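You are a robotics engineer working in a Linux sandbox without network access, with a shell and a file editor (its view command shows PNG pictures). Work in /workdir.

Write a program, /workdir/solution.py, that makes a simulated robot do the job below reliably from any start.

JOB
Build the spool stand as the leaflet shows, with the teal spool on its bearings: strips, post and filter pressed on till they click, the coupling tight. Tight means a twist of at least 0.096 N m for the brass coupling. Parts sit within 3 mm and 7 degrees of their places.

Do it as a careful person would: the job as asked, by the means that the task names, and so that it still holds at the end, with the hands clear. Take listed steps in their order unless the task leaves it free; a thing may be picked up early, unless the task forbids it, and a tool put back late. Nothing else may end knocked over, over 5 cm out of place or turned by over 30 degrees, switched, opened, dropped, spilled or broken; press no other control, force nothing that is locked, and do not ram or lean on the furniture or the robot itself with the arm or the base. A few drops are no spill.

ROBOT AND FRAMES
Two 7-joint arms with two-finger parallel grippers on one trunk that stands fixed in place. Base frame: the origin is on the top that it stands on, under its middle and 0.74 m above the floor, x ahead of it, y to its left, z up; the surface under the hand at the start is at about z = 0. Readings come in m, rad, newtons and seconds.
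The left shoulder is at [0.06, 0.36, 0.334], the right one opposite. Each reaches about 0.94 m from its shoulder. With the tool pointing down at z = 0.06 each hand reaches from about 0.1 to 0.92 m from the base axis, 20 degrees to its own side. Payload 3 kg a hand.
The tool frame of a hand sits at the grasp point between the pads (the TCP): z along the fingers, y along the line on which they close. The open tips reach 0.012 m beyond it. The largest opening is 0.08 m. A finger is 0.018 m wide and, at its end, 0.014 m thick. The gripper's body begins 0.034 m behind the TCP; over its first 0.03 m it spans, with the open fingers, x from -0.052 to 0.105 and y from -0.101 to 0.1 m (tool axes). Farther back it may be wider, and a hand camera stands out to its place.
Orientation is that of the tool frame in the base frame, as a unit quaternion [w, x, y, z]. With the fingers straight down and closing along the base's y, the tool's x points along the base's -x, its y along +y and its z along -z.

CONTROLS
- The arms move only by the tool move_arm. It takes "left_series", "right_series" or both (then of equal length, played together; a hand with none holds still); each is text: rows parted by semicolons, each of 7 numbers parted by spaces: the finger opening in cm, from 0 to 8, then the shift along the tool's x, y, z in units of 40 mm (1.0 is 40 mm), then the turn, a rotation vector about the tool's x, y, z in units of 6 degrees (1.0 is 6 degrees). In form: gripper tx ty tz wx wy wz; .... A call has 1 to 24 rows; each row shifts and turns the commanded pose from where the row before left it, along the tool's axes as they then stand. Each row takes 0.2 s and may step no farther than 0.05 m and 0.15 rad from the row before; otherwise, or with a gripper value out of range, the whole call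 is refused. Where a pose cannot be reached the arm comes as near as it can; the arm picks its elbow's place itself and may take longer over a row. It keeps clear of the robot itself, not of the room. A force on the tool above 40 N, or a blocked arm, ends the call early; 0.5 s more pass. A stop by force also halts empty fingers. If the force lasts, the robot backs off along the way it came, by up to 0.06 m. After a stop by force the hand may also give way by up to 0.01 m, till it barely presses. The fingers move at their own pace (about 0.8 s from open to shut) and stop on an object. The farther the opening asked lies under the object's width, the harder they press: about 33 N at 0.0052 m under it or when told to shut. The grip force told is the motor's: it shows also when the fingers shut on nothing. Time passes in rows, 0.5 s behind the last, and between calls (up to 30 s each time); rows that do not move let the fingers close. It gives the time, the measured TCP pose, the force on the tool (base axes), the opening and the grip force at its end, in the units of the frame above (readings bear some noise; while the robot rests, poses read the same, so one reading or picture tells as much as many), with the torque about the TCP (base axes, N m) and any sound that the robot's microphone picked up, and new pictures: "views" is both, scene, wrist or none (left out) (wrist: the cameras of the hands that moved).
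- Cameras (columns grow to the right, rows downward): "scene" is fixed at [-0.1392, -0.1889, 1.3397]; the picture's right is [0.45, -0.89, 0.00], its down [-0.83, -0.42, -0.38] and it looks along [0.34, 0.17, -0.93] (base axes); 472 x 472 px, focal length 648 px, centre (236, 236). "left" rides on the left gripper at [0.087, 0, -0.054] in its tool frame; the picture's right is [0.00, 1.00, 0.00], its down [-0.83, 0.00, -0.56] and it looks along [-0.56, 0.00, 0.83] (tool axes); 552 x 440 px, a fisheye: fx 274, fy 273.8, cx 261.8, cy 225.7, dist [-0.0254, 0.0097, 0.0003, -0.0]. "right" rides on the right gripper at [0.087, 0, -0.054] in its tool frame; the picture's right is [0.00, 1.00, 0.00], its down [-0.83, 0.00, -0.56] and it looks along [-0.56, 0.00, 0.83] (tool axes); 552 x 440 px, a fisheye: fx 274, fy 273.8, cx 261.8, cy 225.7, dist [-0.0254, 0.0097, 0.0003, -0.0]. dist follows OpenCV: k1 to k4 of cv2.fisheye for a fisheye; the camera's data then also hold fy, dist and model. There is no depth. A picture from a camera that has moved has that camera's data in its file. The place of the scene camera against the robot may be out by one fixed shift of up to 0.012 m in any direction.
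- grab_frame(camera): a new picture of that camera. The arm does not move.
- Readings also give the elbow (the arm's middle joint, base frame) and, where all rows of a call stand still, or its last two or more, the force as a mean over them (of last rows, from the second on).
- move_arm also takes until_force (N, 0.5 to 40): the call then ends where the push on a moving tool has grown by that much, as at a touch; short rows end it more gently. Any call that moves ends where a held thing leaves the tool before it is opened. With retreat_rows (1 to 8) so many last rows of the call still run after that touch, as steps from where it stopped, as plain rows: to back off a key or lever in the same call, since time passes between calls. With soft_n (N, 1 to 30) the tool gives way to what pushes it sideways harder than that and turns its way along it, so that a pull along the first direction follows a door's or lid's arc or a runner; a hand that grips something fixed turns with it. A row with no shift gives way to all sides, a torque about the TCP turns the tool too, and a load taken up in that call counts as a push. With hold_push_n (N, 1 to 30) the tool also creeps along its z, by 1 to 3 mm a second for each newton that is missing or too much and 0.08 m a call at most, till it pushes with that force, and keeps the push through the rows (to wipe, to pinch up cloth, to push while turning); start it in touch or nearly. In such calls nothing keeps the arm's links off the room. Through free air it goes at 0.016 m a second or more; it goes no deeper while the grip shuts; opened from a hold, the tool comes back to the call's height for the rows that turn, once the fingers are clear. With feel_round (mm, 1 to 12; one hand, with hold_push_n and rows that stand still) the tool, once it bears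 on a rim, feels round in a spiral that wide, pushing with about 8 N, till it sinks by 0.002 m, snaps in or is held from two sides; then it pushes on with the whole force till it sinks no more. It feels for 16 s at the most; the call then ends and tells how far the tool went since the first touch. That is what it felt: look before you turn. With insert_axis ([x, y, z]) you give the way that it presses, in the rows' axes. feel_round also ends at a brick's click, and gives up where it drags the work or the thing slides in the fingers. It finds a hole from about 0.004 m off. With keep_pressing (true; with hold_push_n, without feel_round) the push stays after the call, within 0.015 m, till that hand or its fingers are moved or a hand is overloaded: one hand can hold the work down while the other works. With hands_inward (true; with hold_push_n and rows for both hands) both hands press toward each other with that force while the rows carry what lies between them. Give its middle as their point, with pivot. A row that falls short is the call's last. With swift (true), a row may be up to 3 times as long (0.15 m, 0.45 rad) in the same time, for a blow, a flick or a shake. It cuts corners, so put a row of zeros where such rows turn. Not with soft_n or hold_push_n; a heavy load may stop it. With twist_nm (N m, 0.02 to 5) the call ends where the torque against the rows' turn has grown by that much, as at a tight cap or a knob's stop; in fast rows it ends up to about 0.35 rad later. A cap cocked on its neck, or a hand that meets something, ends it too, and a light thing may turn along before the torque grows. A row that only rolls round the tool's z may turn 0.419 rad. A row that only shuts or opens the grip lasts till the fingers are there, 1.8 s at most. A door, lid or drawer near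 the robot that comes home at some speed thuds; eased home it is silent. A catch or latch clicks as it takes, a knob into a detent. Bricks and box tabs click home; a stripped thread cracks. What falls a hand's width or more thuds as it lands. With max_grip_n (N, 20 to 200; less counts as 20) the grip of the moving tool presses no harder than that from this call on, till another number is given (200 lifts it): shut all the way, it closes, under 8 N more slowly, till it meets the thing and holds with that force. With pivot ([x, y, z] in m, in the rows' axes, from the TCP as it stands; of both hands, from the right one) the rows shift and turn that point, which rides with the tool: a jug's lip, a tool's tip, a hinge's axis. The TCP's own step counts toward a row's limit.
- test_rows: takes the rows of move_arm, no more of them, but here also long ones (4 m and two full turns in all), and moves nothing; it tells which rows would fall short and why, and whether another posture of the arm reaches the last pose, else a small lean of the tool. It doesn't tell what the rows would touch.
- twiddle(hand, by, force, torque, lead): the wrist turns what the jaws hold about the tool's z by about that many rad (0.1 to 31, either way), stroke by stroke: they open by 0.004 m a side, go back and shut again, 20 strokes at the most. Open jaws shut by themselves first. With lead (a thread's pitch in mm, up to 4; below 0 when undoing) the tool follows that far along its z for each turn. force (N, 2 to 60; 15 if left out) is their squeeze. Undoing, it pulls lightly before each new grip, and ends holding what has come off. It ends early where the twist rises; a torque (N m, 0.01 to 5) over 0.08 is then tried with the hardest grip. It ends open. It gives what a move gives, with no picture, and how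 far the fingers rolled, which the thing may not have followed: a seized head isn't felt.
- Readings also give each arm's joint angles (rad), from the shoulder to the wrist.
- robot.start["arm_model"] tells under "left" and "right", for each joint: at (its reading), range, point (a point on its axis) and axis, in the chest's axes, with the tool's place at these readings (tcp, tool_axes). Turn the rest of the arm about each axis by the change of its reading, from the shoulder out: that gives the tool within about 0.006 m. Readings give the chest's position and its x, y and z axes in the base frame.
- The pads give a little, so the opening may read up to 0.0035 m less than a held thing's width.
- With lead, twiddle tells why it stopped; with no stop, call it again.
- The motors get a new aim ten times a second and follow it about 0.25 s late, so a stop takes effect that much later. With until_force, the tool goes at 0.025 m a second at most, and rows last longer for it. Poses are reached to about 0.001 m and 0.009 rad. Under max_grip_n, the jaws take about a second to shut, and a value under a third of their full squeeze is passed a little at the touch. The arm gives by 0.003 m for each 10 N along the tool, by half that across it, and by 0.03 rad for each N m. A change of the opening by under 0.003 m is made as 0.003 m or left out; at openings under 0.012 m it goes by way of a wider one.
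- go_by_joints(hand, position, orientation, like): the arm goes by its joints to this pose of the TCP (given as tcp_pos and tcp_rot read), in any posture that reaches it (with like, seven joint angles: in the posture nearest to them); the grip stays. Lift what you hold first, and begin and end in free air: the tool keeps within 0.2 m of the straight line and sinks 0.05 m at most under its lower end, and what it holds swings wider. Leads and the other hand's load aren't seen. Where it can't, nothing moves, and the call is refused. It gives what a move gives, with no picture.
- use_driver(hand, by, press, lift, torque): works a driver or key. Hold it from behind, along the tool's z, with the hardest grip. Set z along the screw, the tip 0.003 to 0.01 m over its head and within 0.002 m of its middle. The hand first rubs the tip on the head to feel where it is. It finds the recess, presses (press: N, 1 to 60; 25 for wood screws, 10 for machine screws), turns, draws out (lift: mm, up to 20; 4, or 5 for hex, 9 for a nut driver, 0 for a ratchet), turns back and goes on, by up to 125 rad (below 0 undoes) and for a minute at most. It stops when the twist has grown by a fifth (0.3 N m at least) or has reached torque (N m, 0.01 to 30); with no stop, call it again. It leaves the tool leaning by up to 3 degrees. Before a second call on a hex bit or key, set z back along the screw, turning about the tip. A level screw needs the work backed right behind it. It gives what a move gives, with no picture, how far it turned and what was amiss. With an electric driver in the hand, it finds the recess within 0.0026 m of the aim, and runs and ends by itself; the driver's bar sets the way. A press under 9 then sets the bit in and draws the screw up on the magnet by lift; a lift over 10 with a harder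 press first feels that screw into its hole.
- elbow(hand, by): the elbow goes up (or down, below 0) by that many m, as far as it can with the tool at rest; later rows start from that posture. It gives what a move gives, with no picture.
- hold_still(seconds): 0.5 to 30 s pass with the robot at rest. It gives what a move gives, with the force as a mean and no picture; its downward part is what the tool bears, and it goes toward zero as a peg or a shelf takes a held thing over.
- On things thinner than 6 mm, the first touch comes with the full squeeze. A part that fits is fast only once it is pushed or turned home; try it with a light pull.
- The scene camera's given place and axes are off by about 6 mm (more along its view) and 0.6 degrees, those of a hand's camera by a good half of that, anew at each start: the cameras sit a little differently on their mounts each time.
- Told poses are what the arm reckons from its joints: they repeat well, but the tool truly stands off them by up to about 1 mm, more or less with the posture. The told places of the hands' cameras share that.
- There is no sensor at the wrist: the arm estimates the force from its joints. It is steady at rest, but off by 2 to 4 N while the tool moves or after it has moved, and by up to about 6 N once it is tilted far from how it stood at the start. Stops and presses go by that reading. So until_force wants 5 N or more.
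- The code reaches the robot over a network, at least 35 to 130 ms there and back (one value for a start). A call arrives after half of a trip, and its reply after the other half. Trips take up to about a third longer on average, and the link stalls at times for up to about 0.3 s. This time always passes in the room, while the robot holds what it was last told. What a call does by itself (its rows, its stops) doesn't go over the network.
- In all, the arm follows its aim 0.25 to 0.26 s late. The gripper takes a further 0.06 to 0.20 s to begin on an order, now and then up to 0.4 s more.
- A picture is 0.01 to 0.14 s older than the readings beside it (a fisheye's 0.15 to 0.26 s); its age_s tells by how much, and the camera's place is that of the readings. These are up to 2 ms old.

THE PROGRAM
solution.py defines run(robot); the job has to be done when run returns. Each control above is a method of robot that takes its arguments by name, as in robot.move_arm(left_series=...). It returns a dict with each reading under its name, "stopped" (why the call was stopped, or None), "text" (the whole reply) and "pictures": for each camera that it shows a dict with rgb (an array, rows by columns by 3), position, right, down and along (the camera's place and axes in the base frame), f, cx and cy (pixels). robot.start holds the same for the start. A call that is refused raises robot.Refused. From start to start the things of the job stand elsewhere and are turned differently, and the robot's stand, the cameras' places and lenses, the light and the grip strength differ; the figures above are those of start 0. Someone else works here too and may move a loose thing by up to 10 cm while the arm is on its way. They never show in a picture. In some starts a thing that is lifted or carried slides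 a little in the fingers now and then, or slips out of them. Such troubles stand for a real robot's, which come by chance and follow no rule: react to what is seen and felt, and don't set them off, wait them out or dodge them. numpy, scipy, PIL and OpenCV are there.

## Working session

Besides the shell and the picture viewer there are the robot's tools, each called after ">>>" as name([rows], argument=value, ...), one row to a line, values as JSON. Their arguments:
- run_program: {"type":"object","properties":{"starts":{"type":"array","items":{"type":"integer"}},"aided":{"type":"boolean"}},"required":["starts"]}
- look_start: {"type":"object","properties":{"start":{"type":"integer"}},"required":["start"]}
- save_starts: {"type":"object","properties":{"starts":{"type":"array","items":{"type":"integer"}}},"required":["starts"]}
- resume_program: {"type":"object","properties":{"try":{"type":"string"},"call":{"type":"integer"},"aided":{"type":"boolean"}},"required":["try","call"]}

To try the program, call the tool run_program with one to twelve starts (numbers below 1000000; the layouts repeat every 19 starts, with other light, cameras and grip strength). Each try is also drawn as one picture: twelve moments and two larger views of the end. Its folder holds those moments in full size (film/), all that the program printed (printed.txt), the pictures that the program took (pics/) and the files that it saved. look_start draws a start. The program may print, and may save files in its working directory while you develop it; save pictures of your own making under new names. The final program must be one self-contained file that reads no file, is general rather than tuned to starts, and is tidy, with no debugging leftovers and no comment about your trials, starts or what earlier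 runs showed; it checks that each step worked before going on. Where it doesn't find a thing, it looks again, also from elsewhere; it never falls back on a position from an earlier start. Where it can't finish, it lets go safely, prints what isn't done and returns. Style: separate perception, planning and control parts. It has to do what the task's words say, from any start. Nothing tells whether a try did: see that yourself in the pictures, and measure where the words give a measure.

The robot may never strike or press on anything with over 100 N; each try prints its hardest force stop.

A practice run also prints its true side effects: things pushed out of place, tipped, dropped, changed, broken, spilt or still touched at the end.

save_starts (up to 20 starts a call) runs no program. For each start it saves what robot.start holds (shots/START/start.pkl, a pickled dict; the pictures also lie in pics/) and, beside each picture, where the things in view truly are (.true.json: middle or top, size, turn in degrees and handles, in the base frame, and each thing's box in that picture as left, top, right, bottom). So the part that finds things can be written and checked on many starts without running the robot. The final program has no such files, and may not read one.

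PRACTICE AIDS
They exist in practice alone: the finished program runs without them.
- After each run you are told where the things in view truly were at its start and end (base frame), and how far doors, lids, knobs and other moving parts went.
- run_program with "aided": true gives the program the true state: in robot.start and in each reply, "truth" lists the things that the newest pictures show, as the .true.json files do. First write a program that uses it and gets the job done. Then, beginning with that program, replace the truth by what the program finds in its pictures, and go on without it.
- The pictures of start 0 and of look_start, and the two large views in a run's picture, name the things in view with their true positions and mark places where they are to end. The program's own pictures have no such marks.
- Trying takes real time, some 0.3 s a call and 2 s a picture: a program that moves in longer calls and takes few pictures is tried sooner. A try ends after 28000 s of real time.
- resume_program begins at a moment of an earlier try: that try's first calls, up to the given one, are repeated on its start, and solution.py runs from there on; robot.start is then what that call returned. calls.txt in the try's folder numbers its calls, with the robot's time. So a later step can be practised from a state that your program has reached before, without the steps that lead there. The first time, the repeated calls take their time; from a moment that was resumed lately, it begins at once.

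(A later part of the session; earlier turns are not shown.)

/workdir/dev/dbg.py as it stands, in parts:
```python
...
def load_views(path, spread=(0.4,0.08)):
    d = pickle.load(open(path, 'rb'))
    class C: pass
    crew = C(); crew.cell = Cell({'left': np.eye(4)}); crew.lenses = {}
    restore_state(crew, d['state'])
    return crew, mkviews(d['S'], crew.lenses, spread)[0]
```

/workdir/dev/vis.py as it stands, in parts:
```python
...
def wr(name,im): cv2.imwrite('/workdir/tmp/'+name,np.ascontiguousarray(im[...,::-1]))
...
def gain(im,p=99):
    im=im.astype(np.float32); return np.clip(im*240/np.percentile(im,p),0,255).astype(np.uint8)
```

View /workdir/runs/074_start24/film.png

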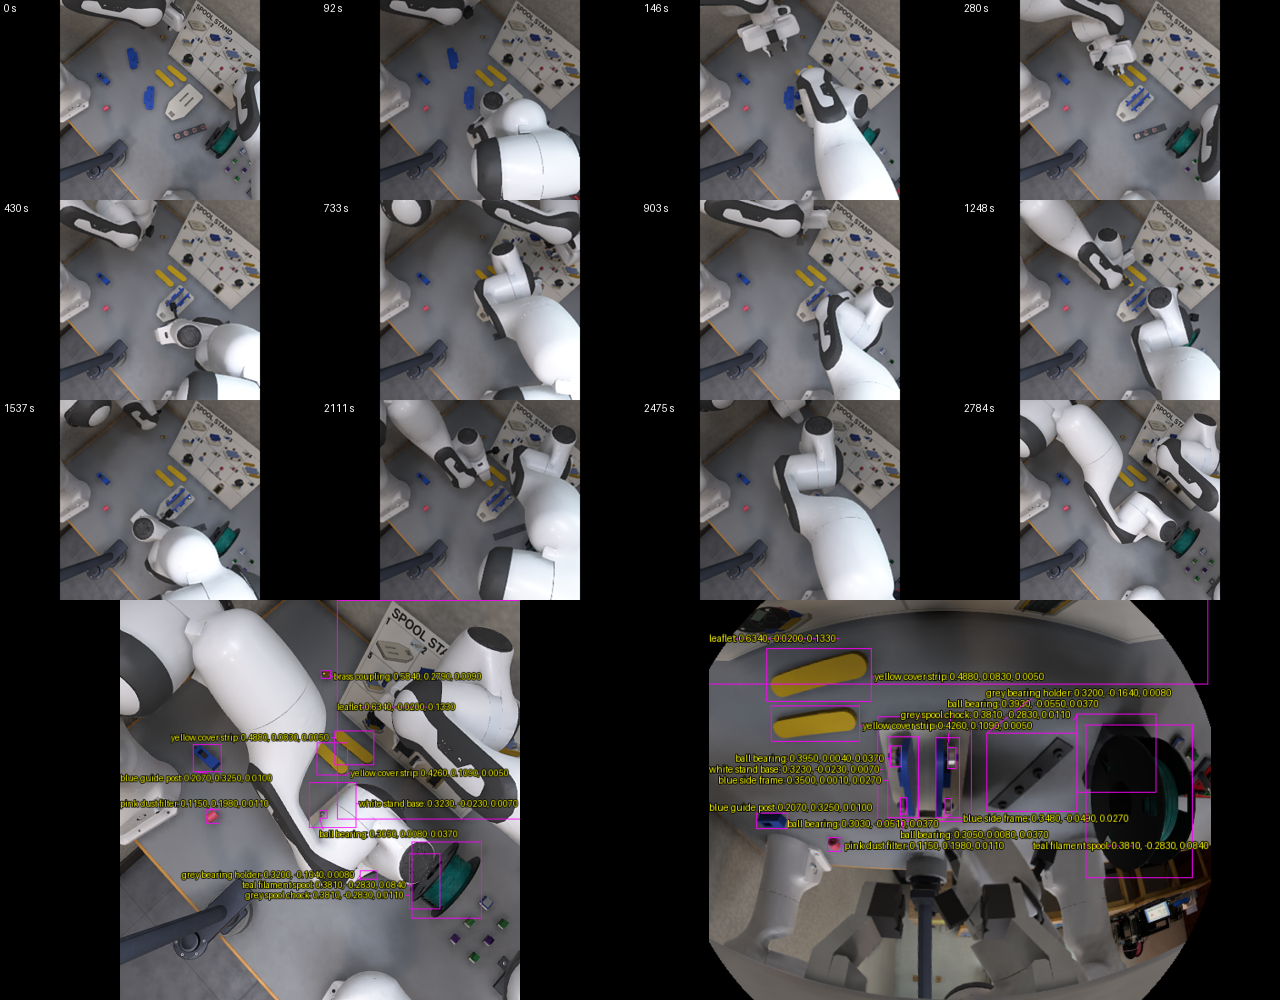

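```bash
cd /workdir; sed -n '1474,1500p' runs/074_start24/log.txt | cut -c1-160; tail -32 runs/074_start24/log.txt | cut -c1-200; ls runs/074_start24/rev_* | head -70 | xargs -n1 basename | tr '\n' ' '; grep -n "def load_views" -A12 dev/dbg.py
```

```text
[1694]   t=2359.1 move r [ 415.6 -112.7   77.2] F [-1.6  0.7 -0.6] w6.0 g0   
[1694] LOSE bearing [ 0.414 -0.113  0.011]
[1694] >> review
[1694] >> look_at 
[1695]   t=2360.7 go_b r [468.  -44.8 187.6] F [-1.1  0.6 -1.7] w6.0 g0   
[1696]   t=2362.1 go_b r [ 381.7 -113.1  190.2] F [-2.9  0.  -2. ] w6.0 g0  miss0.11 
[1697]   t=2363.4 move r [ 381.7 -113.1   73.5] F [-3.  -1.  -1.6] w6.0 g0   
[1700]   t=2367.3 go_b r [ 414.3 -113.1  189.8] F [-1.5 -1.  -2. ] w6.0 g0   
[1701]   t=2368.7 move r [ 414.  -112.    95.5] F [-1.8  0.8 -0.3] w6.0 g0   
[1704]   t=2372.2 go_b r [ 434.7 -122.1  135.6] F [-2.7  0.5 -2.1] w6.0 g0   
[1705]   t=2374.4 go_b r [ 429.2 -107.3  189.7] F [-1.4  0.1 -2.8] w6.0 g0  miss0.11 
[1706]   t=2375.5 move r [ 429.8 -108.1  117.7] F [-2.2 -0.5 -2.7] w6.0 g0   
[1708] LOSE bearing [ 0.431 -0.047  0.038]
[1708] enter bearing mid [ 0.487 -0.116  0.003] up [0. 0. 1.] 
[1708]    revise base [   0.00    0.00    0.00] r[0. 0. 0.]
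[1708] >> look_at 
[1709]   t=2380.3 go_b r [365.7 -12.3 190. ] F [-2.1 -1.3 -2.1] w6.0 g0  miss0.13 
[1710]   t=2381.4 move r [365.3 -12.9 125.8] F [-2.4 -0.9 -2.1] w6.0 g0   
[1713]   t=2384.8 go_b r [373.9 -29.2 159.8] F [-2.3  0.4 -2.4] w6.0 g0   
[1714]   t=2386.8 go_b r [381.2 -49.5 190. ] F [-2.7  0.5 -2. ] w6.0 g0  miss0.20 
[1715]   t=2388.1 move r [380.9 -49.7  77. ] F [-2.   0.6 -2.1] w6.0 g0   
[1718]   t=2392.1 go_b r [324.4 -29.4 189.9] F [-1.  -0.6 -1.4] w6.0 g0  miss0.15 
[1719]   t=2393.4 move r [325.4 -29.4  76.9] F [-4.1 -0.5 -2.6] w6.0 g0   
[1721] LOSE frame [ 0.386 -0.042  0.028]
[1721] enter frame mid [ 0.348 -0.016  0.028] up [0.   1.   0.03] LEANS
[1721]    revise base [  -1.51    2.22   -0.10] r[-0.01 -0.    5.09]
[1721] >> look_at 
    ~~~~~~~^^^^^^^^^^^^^^^^^^^^^^^^
  File "solution.py", line 3033, in g
    try: return f(*a, **k)
                ~^^^^^^^^^
  File "solution.py", line 2862, in do_step
    FITTERS[seat.name](job)
    ~~~~~~~~~~~~~~~~~~^^^^^
  File "solution.py", line 2696, in fit_bearing
    job.verify()
    ~~~~~~~~~~^^
  File "solution.py", line 2669, in verify
    score, off = self.seek(self.part)
                 ~~~~~~~~~^^^^^^^^^^^
  File "solution.py", line 2645, in seek
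    return seek_on_seat(self.cell, [view.steadied() for view in self.sight(touched=True)], part)
                                                                ~~~~~~~~~~^^^^^^^^^^^^^^
  File "solution.py", line 2606, in sight
    views = self.crew.sight(self.cameras, [base, *self.cell.landmarks(), *held], self.arm.side)
  File "solution.py", line 3020, in _sighted
    V = _sight(self, sides, parts, trusted); T = self.link.readings.get('truth'); out = []
  File "solution.py", line 2221, in sight
    edges = track(views, parts, self.cell.parts, loose)
  File "solution.py", line 616, in track
    edges = fit(views, bodies, others)
  File "solution.py", line 3008, in fit
    pickle.dump(dict(S=[dict(pic=v.picture, side=v.side, tools={s: t.prior for s, t in v.tools.items()}, openings=v.openings) for v in views], state=state_of(CREW[0]), truth=CREW[0].link.readings.get(
                                                                                                                                                     ~~~~~~~~^^^^^^^^^
  File "solution.py", line 2974, in state_of
    parts=[(p.kind.name, c.parts.index(p.carrier) if isinstance(p.carrier, Body) else p.carrier, p.place.pose, p.place.spread) for p in c.parts],
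                         ~~~~~~~~~~~~~^^^^^^^^^^^
ValueError: <<run_path>.Part object at 0x7f6d3147d1d0> is not in list

rev_0347_right.pkl rev_0361_right.pkl rev_0376_right.pkl rev_0392_right.pkl rev_0411_right.pkl rev_0424_left.pkl rev_0442_right.pkl rev_0460_right.pkl rev_0476_right.pkl rev_0679_right.pkl rev_0696_right.pkl rev_0710_right.pkl rev_0726_right.pkl rev_0746_right.pkl rev_0762_right.pkl rev_0775_left.pkl rev_0792_left.pkl rev_0806_right.pkl rev_0822_right.pkl rev_0833_left.pkl rev_0847_left.pkl rev_0862_left.pkl rev_0899_right.pkl rev_0917_right.pkl rev_0930_right.pkl rev_0945_left.pkl rev_0961_right.pkl rev_0978_right.pkl rev_0990_left.pkl rev_1007_right.pkl rev_1024_left.pkl rev_1043_right.pkl rev_1055_left.pkl rev_1088_right.pkl rev_1107_left.pkl rev_1123_right.pkl rev_1137_right.pkl rev_1153_left.pkl rev_1170_right.pkl rev_1187_right.pkl rev_1212_right.pkl rev_1226_right.pkl rev_1244_right.pkl rev_1262_right.pkl rev_1280_right.pkl rev_1293_left.pkl rev_1310_left.pkl rev_1325_right.pkl rev_1341_right.pkl rev_1360_left.pkl rev_1373_left.pkl rev_1389_left.pkl rev_1429_right.pkl rev_1447_right.pkl rev_1463_right.pkl rev_1483_right.pkl rev_1498_left.pkl rev_1513_right.pkl rev_1534_right.pkl rev_1549_left.pkl rev_1564_right.pkl rev_1582_left.pkl rev_1599_right.pkl rev_1612_left.pkl rev_1636_right.pkl rev_1657_left.pkl rev_1670_right.pkl rev_1684_right.pkl rev_1708_right.pkl rev_1721_right.pkl 54:def load_views(path, spread=(0.4,0.08)):
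55-    d = pickle.load(open(path, 'rb'))
56-    class C: pass
57-    crew = C(); crew.cell = Cell({'left': np.eye(4)}); crew.lenses = {}
58-    restore_state(crew, d['state'])
59-    return crew, mkviews(d['S'], crew.lenses, spread)[0]
```

```bash
cd /workdir; export OMP_NUM_THREADS=1 OPENBLAS_NUM_THREADS=1; cat > /tmp/v.py <<'E'
exec(open('dev/load.py').read())
ims=[]
for n in sys.argv[2:]:
    crew,V=load_views(glob.glob(f'runs/{sys.argv[1]}/rev_{n}_*.pkl')[0])
    d=pickle.load(open(glob.glob(f'runs/{sys.argv[1]}/rev_{n}_*.pkl')[0],'rb'))
    for s in d['S']: ims.append(cv2.resize(gain(s['pic']['rgb']) if 0 else s['pic']['rgb'],(460,367)))
while len(ims)%3: ims.append(ims[0]*0)
wr('a.png',np.vstack([np.hstack(ims[k:k+3]) for k in range(0,len(ims),3)]))
E
python3 /tmp/v.py 074_start24 0347 0476 0679
```

```text
(no output)
```

View /workdir/tmp/a.png

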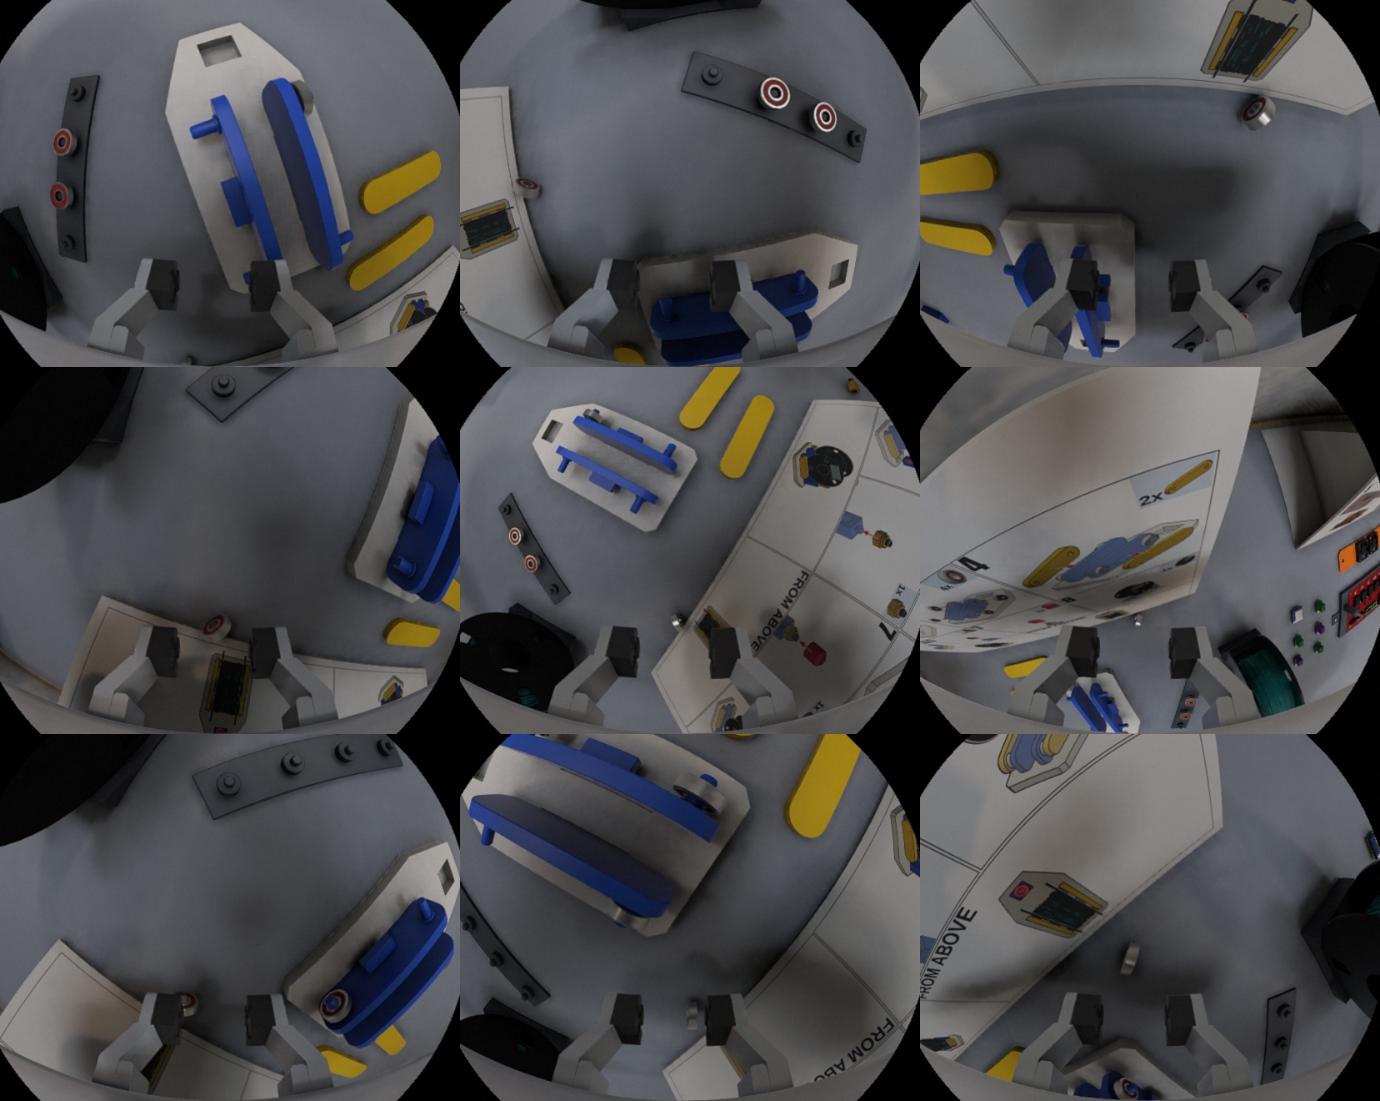

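```bash
cd /workdir; cat dev/src/15_shapes.py dev/src/16_kit.py; sed -n 1,94p dev/src/20_fit.py
```

```text
# For each colour, the weights of red, green and blue whose sum is high on it and low on its surroundings.
KEYS = {"blue": (-0.6, -0.4, 1), "yellow": (0.5, 0.5, -1), "pink": (1, -0.8, -0.2), "brass": (0.8, 0.2, -1),
        "red": (1, -0.6, -0.4), "teal": (-1, 0.6, 0.4), "white": (0.4, 0.35, 0.25), "black": (-0.4, -0.35, -0.25)}
COLOURS = list(KEYS)


def ring(radius, x=0.0, y=0.0, corners=28):
    angles = np.arange(corners) * 2 * np.pi / corners
    return np.c_[x + radius * np.cos(angles), y + radius * np.sin(angles)]


def oblong(x0, x1, y0, y1, radius=0.0):
    """A rectangle with round corners, anticlockwise."""
    angles = np.linspace(0, np.pi / 2, 7 if radius else 1)
    centres = [(x1 - radius, y1 - radius), (x0 + radius, y1 - radius), (x0 + radius, y0 + radius), (x1 - radius, y0 + radius)]
    return np.array([(x + radius * np.cos(a + k * np.pi / 2), y + radius * np.sin(a + k * np.pi / 2))
                     for k, (x, y) in enumerate(centres) for a in angles])


def layers(*pairs):
    """The corners of outlines at their heights: outline, z, outline, z, ..."""
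    return np.vstack([np.c_[outline, np.full(len(outline), z)] for outline, z in zip(pairs[::2], pairs[1::2])])


def prism(outline, z0, z1):
    return layers(outline, z0, outline, z1)


class Shape:
    """A thing as convex pieces, with points on its edges for the camera and boxes for the planner."""

    def __init__(self, pieces, boxes, marks=(), spacing=2.5):
        """pieces: (corners, colour or None); marks: (outline with its colour to the left, its z, how it is turned, colour); in mm."""
        self.boxes = boxes
        self.planes, self.piece_colours, samples = [], [], []
        for corners, colour in pieces:
            hull = ConvexHull(corners)
            self.planes.append(np.unique(hull.equations.round(5), axis=0) * (1, 1, 1, MM))
            self.piece_colours.append(COLOURS.index(colour) if colour else -1)
            for face, slot in itertools.product(range(len(hull.simplices)) if colour else (), range(3)):
                other = hull.neighbors[face, slot]
                one, two = hull.equations[[face, other], :3]
                if face < other and one @ two < 0.9999:
                    a, b = corners[np.delete(hull.simplices[face], slot)]
                    samples += [(*p, *unit(b - a), *one, *two, COLOURS.index(colour), 0) for p in self.along(a, b, spacing)]
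        for outline, z, attitude, colour in marks:
            corners, facing = apply(attitude, layers(outline, z)), attitude[:3, 2]
            for a, b in zip(corners, np.roll(corners, -1, 0)):
                outward = np.cross(unit(b - a), facing)
                samples += [(*p, *unit(b - a), *facing, *outward, COLOURS.index(colour), 1) for p in self.along(a, b, spacing)]
        samples = np.array(samples)
        self.points, self.tangents = samples[:, :3] * MM, samples[:, 3:6]
        self.faces, self.others = samples[:, 6:9], samples[:, 9:12]
        self.colours, self.is_mark = samples[:, 12].astype(int), samples[:, 13] > 0
        self.corners = np.vstack([corners for corners, _ in pieces]) * MM
        self.middle = (self.corners.min(0) + self.corners.max(0)) / 2
        self.core = pieces[0][0].mean(0) * MM       # the middle of the main piece
        self.radius = np.linalg.norm(self.corners - self.middle, axis=1).max()

    @staticmethod
    def along(a, b, spacing):
        count = max(1, int(np.linalg.norm(b - a) / spacing))
        return a + (np.arange(count)[:, None] + 0.5) / count * (b - a)

    def edges_seen_from(self, eye):
        """The points on the outline and on the marks that face the eye, with their outward directions."""
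        rays = unit(eye - self.points)
        one, two = (rays * self.faces).sum(1), (rays * self.others).sum(1)
        flattest = np.where(self.colours == COLOURS.index("red"), 0.3, 0.12)     # a bearing's seal is sunk
        index = np.nonzero(np.where(self.is_mark, one > flattest, one * two < 0))[0]
        across = unit(np.cross(self.tangents[index], rays[index]))
        side = self.others[index] + self.faces[index] * ~self.is_mark[index, None]
        return index, across * np.sign((across * side).sum(1))[:, None]

    def hits(self, eye, points):
        """Where the ray from the eye through each point enters each piece (1 at the point, infinite for a miss)."""
        out = np.full((len(points), len(self.planes)), np.inf)
        rays = points - eye
        near = np.linalg.norm(np.cross(unit(rays), self.middle - eye), axis=1) < self.radius
        for index, planes in enumerate(self.planes if near.any() else ()):
            slopes = rays[near] @ planes[:, :3].T + 1e-15
            at = -(planes[:, :3] @ eye + planes[:, 3]) / slopes
            enter, leave = np.where(slopes < 0, at, -np.inf).max(1), np.where(slopes > 0, at, np.inf).min(1)
            out[near, index] = np.where((enter < leave) & (enter > 0), enter, np.inf)
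        return out


# The kit, in millimetres. The base's origin is under its middle, with y towards its nose. A frame's origin is on
# its back between the pins, with y towards its top edge; a strip's is on its face with the holes. The other parts
# have z along their axis, from the end that goes on first.
BASE_TOP, SLOT_X, SLOT_Y, SOCKET_Y = 14.0, 16.5, -26.0, 76.0
PIN_X, PIN_TOP, PIN_HEIGHT, PLATE, RIB_TOP = 45.2, 23.8, 38.3, 8.0, 18.0
POST_TOP = 67.8
UPRIGHT, UPSIDE_DOWN, ON_SIDE, ON_OTHER_SIDE = np.eye(4), turn(x=np.pi), turn(x=np.pi / 2), turn(y=np.pi / 2)
ON_PINS = turn(x=153.7 * DEG)       # a frame that lies on the tips of its pins and the edge of its tab

BASE_OUTLINE = np.array([(42, -96), (50, -88), (50, 44), (24, 96), (-24, 96), (-50, 44), (-50, -88), (-42, -96)], float)
BASE_HOLES = [oblong(x - 4.4, x + 4.4, SLOT_Y - 30.4, SLOT_Y + 30.4) for x in (SLOT_X, -SLOT_X)]
BASE_HOLES.append(oblong(-13.4, 13.4, SOCKET_Y - 10.4, SOCKET_Y + 10.4))
BASE = Shape([(prism(BASE_OUTLINE, 0, BASE_TOP), None)], Boxes.spans((-50, 50, -96, 62, 0, 14), (-38, 38, 62, 96, 0, 14)),
             [(outline, BASE_TOP, UPRIGHT, "white") for outline in [BASE_OUTLINE] + [hole[::-1] for hole in BASE_HOLES]], 3.0)

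FRAME = Shape([(prism(oblong(-59, 59, -23.5, 13.5, 11.5), 0, PLATE), "blue"), (prism(oblong(-30, 30, -35, -20), 0, PLATE), "blue"),
               (prism(oblong(-14.4, 14.4, -13.5, -5.9), 4, RIB_TOP), "blue")]
              + [(layers(ring(3.8, x), 4, ring(3.8, x), 22.2, ring(3.1, x), PIN_TOP), "blue") for x in (PIN_X, -PIN_X)]
              + [(prism(ring(5.3, x), 4, 9.5), "blue") for x in (PIN_X, -PIN_X)],
              Boxes.spans((-59, 59, -23.5, 13.5, 0, 8), (-30, 30, -35, -23, 0, 8), (-14, 14, -13.5, -5.5, 8, 18),
                          (41.5, 49.5, -4, 4, 8, 24), (-49.5, -41.5, -4, 4, 8, 24)))

STRIP = Shape([(prism(np.vstack([ring(14, 45), ring(14, -45)]), 0, 9), "yellow")], Boxes.spans((-59, 59, -14, 14, 0, 9)),
              [(ring(3.7, x)[::-1], 0, UPSIDE_DOWN, "yellow") for x in (PIN_X, -PIN_X)])

SEAL = [(outline, 3.5, face, "red") for outline in (ring(8.7), ring(5.9, corners=20)[::-1]) for face in (UPRIGHT, UPSIDE_DOWN)]
BEARING = Shape([(prism(ring(11), -3.5, 3.5), None)], Boxes.spans((-11, 11, -11, 11, -3.5, 3.5)), SEAL)

POST = Shape([(prism(oblong(-13, 13, -10, 10), 0, POST_TOP), "blue"), (layers(ring(4), 60, ring(4), 75.5, ring(3), 77), "blue")],
             Boxes.spans((-13, 13, -10, 10, 0, POST_TOP), (-4, 4, -4, 4, POST_TOP, 77)),
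             [(oblong(-7, 7, 30.6, 59.5)[::-1], 10, turn(z=yaw) @ ON_SIDE, "blue") for yaw in (0, np.pi)], 2.0)

COUPLING = Shape([(prism(ring(9 / np.cos(np.pi / 6), corners=6), 0, 12), "brass"), (prism(ring(7.5), 6, 16), "brass"),
                  (prism(ring(4), 10, 23), "black")], Boxes.spans((-10.4, 10.4, -9, 9, 0, 16), (-4, 4, -4, 4, 16, 23)), spacing=1.2)

FILTER = Shape([(layers(ring(11), 0, ring(11), 22, ring(5), 28), "pink")], Boxes.spans((-11, 11, -11, 11, 0, 28)),
               [(ring(4.8, corners=20)[::-1], 0, UPSIDE_DOWN, "pink")], 1.8)

SPOOL = Shape([(prism(ring(80, corners=72), z, z + 3), "black") for z in (-28, 25)] + [(prism(ring(62, corners=48), -25, 25), "teal")],
              Boxes([turn(z=k * np.pi / 6) for k in range(6)], [(0.08, 0.0215, 0.028)] * 6), spacing=6.0)

LEAFLET_SLOPE = np.arcsin(265 / 297)
LEAFLET = Shape([(prism(oblong(-210, 210, 0, 297), -1, 0), None)], Boxes.spans((-210, 210, 0, 297, -200, 2)),
                [(oblong(-210, 210, 0, 297), 0, UPRIGHT, "white")], 8.0)


class Kind:
    """A sort of part: how many the kit has, its shape and colour, and the ways in which it can lie (the usual one first)."""

    def __init__(self, name, count, shape, colour, *attitudes):
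        self.name, self.count, self.shape, self.colour, self.attitudes = name, count, shape, colour, attitudes
        self.rests = [self.resting(attitude) for attitude in attitudes]

    def resting(self, attitude):
        """The pose in which it lies so on the table, with its middle over the origin."""
        corners = apply(attitude, self.shape.corners)
        low, high = corners.min(0), corners.max(0)
        return shift(*-(low + high)[:2] / 2, -low[2]) @ attitude


KINDS = {kind.name: kind for kind in (
    Kind("base", 1, BASE, "white", UPRIGHT),
    Kind("frame", 2, FRAME, "blue", UPRIGHT, ON_PINS, ON_SIDE, ON_SIDE.T),
    Kind("bearing", 4, BEARING, "red", UPRIGHT, ON_SIDE),
    Kind("strip", 2, STRIP, "yellow", UPRIGHT, UPSIDE_DOWN, ON_SIDE),
    Kind("post", 1, POST, "blue", ON_SIDE, ON_OTHER_SIDE, UPRIGHT),
    Kind("coupling", 1, COUPLING, "brass", ON_SIDE, UPRIGHT),
    Kind("filter", 1, FILTER, "pink", ON_SIDE, UPRIGHT),
    Kind("spool", 1, SPOOL, "teal", ON_SIDE))}
KINDS["bearing"].rests.insert(0, shift(z=0.0145))
KINDS["spool"].rests.insert(0, shift(z=0.004) @ KINDS["spool"].rests[0])


# ======================================================================================
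# Perception: fitting shapes to pictures
# ======================================================================================

MIN_CONTRAST = 0.06     # the least step of a key that counts as an edge, in units of the table's brightness
EDGE_BIAS = 0.4         # by how many pixels all edges of a body may seem to lie too far out or in
BRIGHTNESS_KEYS = [COLOURS.index("white"), COLOURS.index("black")]
# For each colour: its hue, how far the hue may differ, and the least saturation.
HUES = {"blue": (-134, 16, 0.33), "yellow": (46, 10, 0.42), "pink": (-9, 12, 0.35), "brass": (41, 13, 0.33),
        "red": (4, 16, 0.14), "teal": (175, 16, 0.3), "orange": (30, 10, 0.3)}


class Guess:
    """A pose that a fit may shift, and turn about its pivot; the spread (mm and degrees, in its carrier's axes) tells how readily."""

    def __init__(self, pose, spread, pivot=(0, 0, 0)):
        self.pose, self.prior, self.pivot = pose, pose, pivot
        self.spread = np.maximum(np.repeat(spread, 6 // len(spread)) * np.repeat([MM, DEG], 3), 1e-7)

    def offset(self):
        return np.r_[apply(self.pose - self.prior, self.pivot), rotvec(self.pose[:3, :3] @ self.prior[:3, :3].T)]

    def change(self, step):
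        pivot = apply(self.pose, self.pivot)
        self.pose = shift(*pivot + step[:3]) @ turn(*step[3:]) @ shift(*-pivot) @ self.pose


def chained(chain):
    """The poses in the base frame of guesses that each ride on the one before."""
    return list(itertools.accumulate((guess.pose for guess in chain), np.matmul))


class Body:
    """A thing with its place: on the table (no carrier), on another body, or in the hand of that side."""

    def __init__(self, shape, pose, spread=(0, 0), carrier=None):
        self.shape, self.carrier, self.place = shape, carrier, Guess(pose, spread)

    def chain(self, tools):
        if isinstance(self.carrier, Body):
            return self.carrier.chain(tools) + [self.place]
        return ([tools[self.carrier]] if self.carrier else []) + [self.place]

    def belongs_to(self, other):
        """Whether this is the other body or rides on it."""
        return self is other or isinstance(self.carrier, Body) and self.carrier.belongs_to(other)

    def pose(self, tools=None):
        return chained(self.chain(tools))[-1]

    def middle(self, tools=None):
        return apply(self.pose(tools), self.shape.middle)

    def doubt(self, *spread):
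        """Frees the place for the next fit."""
        self.place = Guess(self.place.pose, spread)
        return self


class View:
    """A picture of a hand's camera, with the places of both hands at that moment."""

    def __init__(self, picture, side, lens, tools, openings):
        self.side, self.lens, self.tools, self.openings = side, lens, tools, openings
        self.centre = np.array([picture["cx"], picture["cy"]])
        self.focal = np.array([picture["f"], picture["fy"]])
        self.distortion = np.r_[picture["dist"][::-1], 1]
        self.image = self.balanced(picture["rgb"])
        self.size = np.array(self.image.shape[1::-1])
        self.keyed = {}
        red, green, blue = cv2.GaussianBlur(self.image, (0, 0), 0.8).transpose(2, 0, 1)
        top, least = np.max([red, green, blue], 0), np.min([red, green, blue], 0)
        self.hue = np.degrees(np.arctan2(np.sqrt(3) * (green - blue), 2 * red - green - blue))
        self.saturation, self.brightness = (top - least) / (top + 0.15), (red + green + blue) / 3

    @staticmethod
    def balanced(rgb):
        """The picture scaled so that its commonest grey, the table's, is one in each colour."""
        image = np.asarray(rgb, np.float32)
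        sample = cv2.blur(image, (5, 5))[20:340:6, 70:-70:6].reshape(-1, 3) + 1
        tint = sample / sample.mean(1, keepdims=True)
        grey = np.ones(3)
        for width in (0.3, 0.15, 0.08):
            grey = np.median(tint[np.argsort(np.abs(tint - grey).max(1))[:int(len(tint) * (0.3 + width))]], 0)
        return image / (grey * np.median(sample.mean(1))).astype(np.float32)

    def steadied(self, *spread):
        """A copy whose fits leave this view alone; the spread tells how far its own camera may give."""
        twin = copy.copy(self)
        twin.tools = {side: Guess(tool.pose, (0, 0)) for side, tool in self.tools.items()}
        twin.lens = Guess(self.lens.pose, spread or (0, 0))
        return twin

    def key(self, colour):
```

```bash
cd /workdir; cat dev/src/45_grasps.py; sed -n 1,53p dev/dbg.py
```

```text
# ======================================================================================
# Planning: grasps and seats
# ======================================================================================

X, Y, Z = np.eye(3)


class Grasp:
    """Where the tool is in a part's own frame, how wide the part is there, and how far the fingers open for it."""

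    def __init__(self, tip, approach, camera, width, tilt=0.0, spare=8.0):
        """tip: the deepest point of the finger tips, in mm. A tilt above zero, in degrees, raises the camera."""
        raised = 9 * MM * abs(np.sin(tilt * DEG))
        square = from_axes(np.cross(approach, camera), approach, np.multiply(tip, MM))
        self.pose = square @ shift(z=-raised) @ turn(y=tilt * DEG) @ shift(z=-TIP)
        self.width, self.opening, self.tilt, self.camera = width * MM, min(width + spare, 80) * MM, tilt, camera
        self.settled = self                             # the grasp that it becomes as the fingers shut
        self.risk = max(abs(tilt) - 24, 0) / 20         # a cost for how little of the pads it uses

    def hand(self, opening):
        return (PALM + WRIST + finger_boxes(opening)).moved(self.pose)


def either_way(tip, approach, camera, width, skew=0, tilts=(0, 20, -20, -28, 40), spare=8):
    """The grasp with the camera on either side, at several tilts, and turned about the approach by up to skew degrees."""
    grasps = []
    for s, tilt in itertools.product((1, -1), tilts):
        square = Grasp(tip, approach, s * camera, width, tilt, spare)
        grasps.append(square)
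        for angle in [sign * angle * DEG for sign in (1, -1) for angle in range(12, skew + 1, 12)]:
            across = (width + 20 * abs(np.sin(angle))) / np.cos(angle)
            grasps.append(Grasp(tip, approach, apply(turn(*approach * angle), s * camera), width, tilt, across - width + spare))
            grasps[-1].settled, grasps[-1].risk = square, square.risk + 3 * abs(angle) * (1 + 3 * square.risk)
    return grasps


def spins(count):
    return [turn(z=2 * np.pi * k / count) for k in range(count)]


class Handling:
    """The grasps of a kind of part, and the turns that leave it the same.

    A hold is one with which it can be fitted, and a pick one from which the other hand can take it with a hold.
    A spare grasp only serves to lift it to another place, and a slide to move it there on the table.
    """

    def __init__(self, symmetries, holds, picks=(), spares=(), slides=()):
        self.symmetries, self.holds = symmetries, holds
        self.picks, self.spares, self.slides = list(picks), list(spares), list(slides)


def room_between(pick, hold, tool=None, slack=0.0):
    """The room between the bodies of two hands on one part; none if their fingers meet. tool: where the pick truly is."""
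    giver = pick.hand(pick.opening).moved(np.eye(4) if tool is None else tool @ inverse(pick.pose))
    gaps = giver.gaps(hold.hand(hold.opening))
    room = min(gaps[:-4].min(), gaps[:, :-4].min())
    return room if gaps.min() + slack > 1.5 * MM and room + slack > 6 * MM else 0


STROKE = np.pi / 3      # by how much the coupling is turned at a time
STRIP_PITCH = 6.5       # by how many degrees a strip is held up at one end while its other end goes on

HANDLING = {
    "base": Handling([UPRIGHT], [], slides=either_way((0, 91.2, 6.5), -Z, X, 9.6, tilts=(0, 12, -12), spare=6)
                     + [grasp for y in (15, 48, -75) for grasp in either_way((0, y, BASE_TOP), -Z, Y, 0, tilts=(0, -20), spare=56)]),
    "frame": Handling([UPRIGHT], [Grasp((0, 1, 4), -Y, s * X, 8, tilt, 7) for s in (1, -1) for tilt in (0, 15, -15)],
                      [Grasp((0, -9.5, 9.5), -Z, -Y, 28, tilt) for tilt in (-10, -20, -30)]
                      + either_way((0, -38, 5.3), -ON_PINS[2, :3], ON_PINS[1, :3], 60, tilts=(0, -15, -28, 20))
                      + either_way((0, -21, 4), Y, X, 8, tilts=(0, 20)),
                      either_way((0, -9.5, 9.5), -Z, Y, 28, 12, (0, 20, -20)) + either_way((0, -10.75, 1.2), -Z, X, 48.5, 12)),
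    "bearing": Handling(spins(12), [Grasp((0, -10, -4.8), -Y, -Z, 22, tilt, 6) for tilt in (-20, -30)],
                        [Grasp((0, 0, -2.7), -Z, s * X, 22, tilt, 6) for s in (1, -1) for tilt in (0, -12, -24)],
                        either_way((0, 0, -2.7), -Z, X, 22, tilts=(20, 35))),
    "strip": Handling(spins(2), [Grasp((end * 42, 6.5, 4.5), -Y, s * end * X, 9, -s * (lean + STRIP_PITCH), 7)
                                 for end in (1, -1) for s in (1, -1) for lean in (0, 12, 24)],
                      [Grasp((s * x, 0, 4.5 - 3.3 * up), -up * Z, s * X, 28, tilt)
                       for s in (1, -1) for x in (0, 30) for tilt in (0, -15, -28) for up in (1, -1)],
                      [grasp for x in (0, 30) for up in (1, -1)
                       for grasp in either_way((x, 0, 4.5 - 3.3 * up), -up * Z, X, 28, tilts=(0, 20, 35))],
                      [Grasp((0, 0, 4.5 + 4.5 * up), -up * Z, Y, 0, tilt, 50) for tilt in (0, -15, 15) for up in (1, -1)]),
    "post": Handling(spins(2), [Grasp((0, 0, 52), -Z, s * X, 20, tilt) for s in (1, -1) for tilt in (0, 15)],
                     [Grasp(24 * Z - 7 * up, -up, -Z, width, tilt) for tilt in (0, -15, -28) for up, width in ((Y, 26), (X, 20))],
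                     [grasp for z in (20, 48) for up, width in ((Y, 26), (X, 20)) for grasp in either_way(z * Z - 7 * up, -up, Z, width, 36)]),
    "coupling": Handling(spins(6), [Grasp((0, 0, 6.5), -Z, X, 18)],
                         [Grasp((0, -7, -4), -Y, -Z, 20.8, tilt) for tilt in (-10, -20)],
                         either_way((0, -7, 7), -Y, Z, 20.8, 24) + either_way((0, -7, 11.5), -Y, X, 23, 12)),
    "filter": Handling(spins(12), [Grasp((0, 0, 12), -Z, X, 22)],
                       [Grasp((0, -8, 0), -Y, -Z, 22, tilt) for tilt in (-10, -20)],
                       either_way((0, -8, 11), -Y, Z, 22, 24) + either_way((0, -8, 14), -Y, X, 28, 12)),
    "spool": Handling([UPRIGHT], [Grasp((0, 46, 0), -Y, s * X, 56, tilt, 16) for s in (1, -1) for tilt in (0, 20)]),
}


def strip_end(hold):
    """The end of the strip at which a hold is."""
    return np.sign(hold.pose[0, 3])


def pinches(end):
    """Grasps, in a frame's axes, that take frame and strip together over the pin at that end."""
    grasps = []
    for s, lean in itertools.product((1, -1), (20, 30, 42, 52)):
        grasps.append(Grasp((0, 0, 0), -Y, s * end * X, 27, -s * lean, 14))
        grasps[-1].pose = shift(end * 43 * MM, 2 * MM, 15 * MM) @ pose_of(grasps[-1].pose[:3, :3]) @ shift(z=-3 * MM)
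    return grasps


def over_strip(hold, height, out):
    """The tool, in a frame's axes, over the end of the strip that was held; height of its tips and place across in mm."""
    end = strip_end(hold)
    tilt = np.sign(hold.tilt) * max(abs(hold.tilt), 12)
    return Grasp((end * 38, height, out), -Y, hold.camera, 27, tilt).pose


class Seat:
    """Where a part belongs on its carrier, and the way there: offsets in the carrier's axes, in mm, the farthest first."""

    def __init__(self, step, carrier, pose, *way):
        self.step, self.name, self.carrier, self.pose, self.way = step, step[0], carrier, pose, np.array(way) * MM

    def at(self, offset=(0, 0, 0)):
        """The part's pose in the base frame when it stands off its place by that much."""
        return self.carrier.pose() @ shift(*offset) @ self.pose


# The leaflet's steps: the kind of part, and where there are several, the side of the base and the end of the frame.
STEPS = ([("frame", side) for side in (1, -1)] + [("bearing", side, end) for side in (1, -1) for end in (1, -1)]
         + [("strip", side) for side in (1, -1)] + [("post",), ("coupling",), ("filter",), ("spool",)])


def seat_of(cell, step):
    """The seat of a step whose carrier is in place."""
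    name, side, end = (*step, 0, 0)[:3]
    if name == "frame":
        attitude = turn(z=np.pi * (side < 0)) @ from_axes(Z, X, ((SLOT_X - PLATE / 2) * MM, 0, PIN_HEIGHT * MM))
        return Seat(step, cell.base, shift(y=SLOT_Y * MM) @ attitude, (0, 0, 70), (0, 0, 0))
    if name == "bearing":
        pose = shift(end * PIN_X * MM, 0, 13 * MM) @ turn(y=np.pi)
        return Seat(step, cell.fitted["frame", side], pose, (0, 50, 19), (0, 0, 19), (0, 0, 0))
    if name == "strip":
        return Seat(step, cell.fitted["frame", side], shift(z=RIB_TOP * MM), (0, 55, 14), (0, 0, 12), (0, 0, 6))
    if name == "post":
        return Seat(step, cell.base, shift(0, SOCKET_Y * MM, 3.5 * MM), (0, 0, 65), (0, 0, 0))
    if name == "coupling":
        return Seat(step, cell.fitted["post",], shift(z=POST_TOP * MM), (0, 0, 50), (0, 0, 0))
    if name == "filter":
        return Seat(step, cell.fitted["coupling",], shift(z=16 * MM), (0, 0, 45), (0, 0, 0))
    return Seat(step, cell.base, shift(0, SLOT_Y * MM, 117 * MM) @ from_axes(Z, X), (0, 0, 55), (0, 0, 0))


def pitched(hold):
    """The turn of a strip about its far hole that lifts the end which is held."""
    end = strip_end(hold)
    return shift(-end * PIN_X * MM) @ turn(z=end * STRIP_PITCH * DEG) @ shift(end * PIN_X * MM)


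def told_lens(pic, tool):
    return inverse(tool) @ pose_of(np.stack([pic['right'],pic['down'],pic['along']],1), pic['position'])
def draw(view, edges, zoom=2, box=None, pad=25):
    im=np.clip(view.image*110,0,255).astype(np.uint8)
    es=[e for e in edges if e.view is view]
    if box is None and es:
        P=np.vstack([view.project(e.points()) for e in es]); lo=np.maximum(P.min(0)-pad,0).astype(int); hi=np.minimum(P.max(0)+pad,view.size).astype(int)
    elif box is None: lo,hi=np.zeros(2,int),view.size
    else: lo,hi=np.array(box[:2]),np.array(box[2:])
    if zoom>20: zoom=zoom/max(hi-lo)
    im=cv2.resize(im[lo[1]:hi[1],lo[0]:hi[0]],None,fx=zoom,fy=zoom,interpolation=cv2.INTER_CUBIC)
    for e in es:
        P=view.project(e.points()); ok=e.agreeing()
        for p,f,o,c in zip(P,e.found,ok,e.contrast):
            a=((p-lo+.5)*zoom-.5); b=((f-lo+.5)*zoom-.5)
            if c>MIN_CONTRAST: cv2.line(im,tuple((a*16).astype(int)),tuple((b*16).astype(int)),(255,255,0),1,cv2.LINE_AA,4)
            cv2.circle(im,tuple((a*16).astype(int)),18,(0,255,0) if o else (255,0,0),-1,cv2.LINE_AA,4)
    return im
def pp(T): return f"[{T[0,3]/MM:7.2f} {T[1,3]/MM:7.2f} {T[2,3]/MM:7.2f}] r{np.round(rotvec(T)/DEG,2)}"
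def off(g): o=g.offset(); return f"{np.round(o[:3]/MM,2)}mm {np.round(o[3:]/DEG,2)}deg"
def mkviews(S, lens=None, spread=(0.4,0.08)):
    lens=lens or {s:Guess(LENS,(5,0.6)) for s in SIDES}
    return [View(s['pic'],s['side'],lens[s['side']],{k:Guess(T,spread) for k,T in s['tools'].items()},s['openings']) for s in S],lens
def show(v): return np.clip(v.image*110,0,255).astype(np.uint8)
def cell_of(i):
    d=pickle.load(open('/workdir/data/cells.pkl','rb'))[i]
    c=Cell({'left':np.eye(4)}); c.left_edge,c.far_edge,c.fixtures=d['le'],d['fe'],Boxes(*d['fx']); [c.enter(KINDS[k],T if k!='spool' or T[1,2]<0 else T@turn(y=np.pi)) for k,T in d['parts']]
    set_air(c); return c
def set_air(c):
    sp=[P for b in c.stands.values() for P,h in zip(b.poses,b.halves) if h[0]>.04]
    if sp: c.open_air=np.array([(0.16,sp[0][1,3]+0.06,0),(apply(c.fixtures.poses[0],c.fixtures.halves[0]*(0,-1,1))[0]-0.02,c.left_edge-0.08,0.3)])
def all_grasps(p): h = HANDLING[p.name]; return h.holds + h.picks + h.spares + h.slides
def restore_state(crew, d):
    c = crew.cell
    if 'rng' in d: crew.rng = pickle.loads(d['rng'])
    c.left_edge, c.far_edge, c.fixtures = d['le'], d['fe'], Boxes(*d['fx'])
    c.parts = [Part(KINDS[k], T) for k, _, T, _ in d['parts']]
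    for p, (_, car, T, sp) in zip(c.parts, d['parts']):
        p.carrier = c.parts[car] if isinstance(car, int) else car; p.place.spread = sp
    if 'fitted' in d:
        c.fitted = {k: c.parts[i] for k, i in d['fitted'].items()}; c.stands = {c.parts[i] if i is not None else k: Boxes(P, h) for k, (i, P, h) in enumerate(d['stands2'])} if 'stands2' in d else {0: Boxes(*d['stands'])}; [setattr(p, 'spread', LEANING) for p, l in zip(c.parts, d.get('leans', ())) if l]; c.hints = d['hints']; c.workplace = d.get('workplace')
        for p, g, pr in zip(c.parts, d['grasps'], d['priors']):
            p.grasp = None if g is None else all_grasps(p)[g]; p.place.prior = pr
        for k, p in c.fitted.items():
            keep = p.place.pose; prior = p.place.prior; c.seat(p, seat_of(c, k)); p.place.pose = keep
            if p.name != 'frame': p.place.prior = prior
    set_air(c)
    if 'done' in d:
        import types
        c.done = d['done']; crew.troubles = d['troubles']
        for p, o in zip(c.parts, d['origins']): p.origin = o and (types.SimpleNamespace(side=o[0], grasp=all_grasps(p)[o[1]]), o[2])
        for s, w in d['ways'].items() if hasattr(crew, 'arms') else (): crew.arms[s].way_out = w
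    for s, (T, sp) in d['lenses'].items(): crew.lenses[s] = Guess(T, (0, 0)); crew.lenses[s].spread = sp
```

```bash
cd /workdir; grep "revise base" runs/074_start24/log.txt | awk '{print $1,$5,$6,$NF}' | grep -v " 0.00 0.00" | tr '\n' ';' | cut -c1-1500; echo; grep "err base" runs/074_start24/log.txt | sed -n '1p;$p' | cut -c1-100;  sed -n '1462,1474p' runs/074_start24/log.txt | cut -c1-130; python3 /tmp/v.py 074_start24 1684 1708 1721
```

```text
[347] -2.03 -0.70 1.25];[361] -0.65 -0.19 ];[376] -0.08 -0.02 -0.06];[392] -0.07 0.64 0.06];[411] 0.65 -0.61 -0.11];[424] -1.87 0.95 -3.83];[442] 1.35 -0.95 3.93];[460] -0.30 -0.15 -0.02];[476] 0.41 0.31 0.09];[679] 1.94 -3.95 0.42];[696] -0.47 0.33 -0.16];[710] -0.26 1.89 -0.2];[726] 0.19 -1.08 0.57];[746] 1.26 -0.11 -0.81];[762] 2.42 -1.75 -0.37];[775] -5.93 5.41 2.77];[792] 0.30 0.72 0.02];[806] 0.81 -1.06 0.06];[822] -0.17 -0.00 -0.26];[833] -0.07 0.40 0.32];[917] 3.28 -0.38 -0.04];[930] -1.98 -1.17 2.33];[945] -1.82 1.83 -2.41];[961] 3.27 -0.07 -1.92];[978] -2.58 0.84 -0.03];[990] -0.41 -0.44 1.96];[1007] 0.52 -0.90 -0.16];[1024] -1.25 1.06 0.21];[1043] 1.24 -0.69 0.15];[1123] 1.79 -0.16 1.59];[1137] -2.13 -0.35 -1.83];[1153] -0.48 0.73 0.09];[1170] 4.44 0.41 -2.02];[1187] -2.24 -2.46 -1.87];[1212] -0.43 -0.81 0.92];[1226] 2.50 -1.01 2.78];[1244] 0.79 -0.29 0.38];[1262] 1.31 0.47 -1.2];[1280] 1.48 -0.94 -1.14];[1293] -7.99 3.97 2.22];[1310] -0.12 0.72 -0.03];[1325] 1.06 -0.84 -0.05];[1341] -0.18 -0.45 -0.25];[1360] 0.24 -0.42 0.07];[1373] 0.81 0.75 0.2];[1447] 2.43 0.18 0.];[1463] 0.45 2.07 -2.18];[1483] -3.64 -2.40 2.12];[1498] -0.82 0.75 ];[1513] 5.69 -0.46 -3.68];[1534] -0.21 -2.43 4.44];[1549] -4.14 1.45 -0.78];[1564] -0.49 1.93 -2.37];[1582] -0.73 -0.48 2.57];[1599] 5.54 -3.23 -0.62];[1670] 1.00 1.47 1.44];[1684] 1.04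 0.83 -3.52];[1721] -1.51 2.22 5.09];[1758] -6.59 36.76 -2.38];[1777] -0.01 -0.23 -0.16];[1809] -0.84 0.70 0.04];[1824] 0.81 -1.06 -0.18];[1843] -0.72 

[52]    err base[ 0.1  0.1 -0.2]
[1991]    err base[-1.5 -0.5 -0.3] frame[-1.5 -0.6  0. ] bearing[-1.6 -4.5  0.7] bearing[-1.3 -3.3  
[1684] >> do_step ('bearing', -1, -1)
[1684] CHECKPOINT 1684
[1684] >> nudge bearing
[1685]   t=2342.3 move r [ 522.1 -109.7   78.2] F [-0.6  0.7 -1.1] w6.0 g0 {'max_grip_n': 200}  
[1686]   t=2344.4 go_b r [503.1  48.6 151.1] F [-1.2  0.6 -0.2] w6.0 g0   
[1687]   t=2346.0 go_b r [462.1 166.5 274. ] F [-1.5  1.5 -1.1] w6.0 g0   
[1688]   t=2348.1 go_b r [ 494.3 -113.4  190.5] F [-2.2 -1.4 -1.9] w6.0 g0   
[1689]   t=2349.4 move r [ 494.4 -113.3   94.8] F [-2.4  1.8 -0.8] w6.0 g0   
[1690]   t=2350.3 move r [ 494.9 -113.    45.2] F [-1.6  0.6 -0.6] w6.0 g0   
[1691]   t=2352.1 move r [ 494.7 -112.9   34. ] F [-2.4 -0.2 -0.1] w6.0 g0 {'until_force': 6}  stopped in row 6 (right hand): the 
[1692]   t=2356.8 move r [ 416.9 -112.6   13.7] F [ 1.3 -0.2  6.1] w6.0 g0 {'hold_push_n': 7, 'insert_axis': [1.2246467991473532e-
[1693]   t=2358.0 move r [ 414.3 -113.2   24.7] F [-2.   1.1 -2. ] w6.0 g0   
[1694]   t=2359.1 move r [ 415.6 -112.7   77.2] F [-1.6  0.7 -0.6] w6.0 g0   
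```

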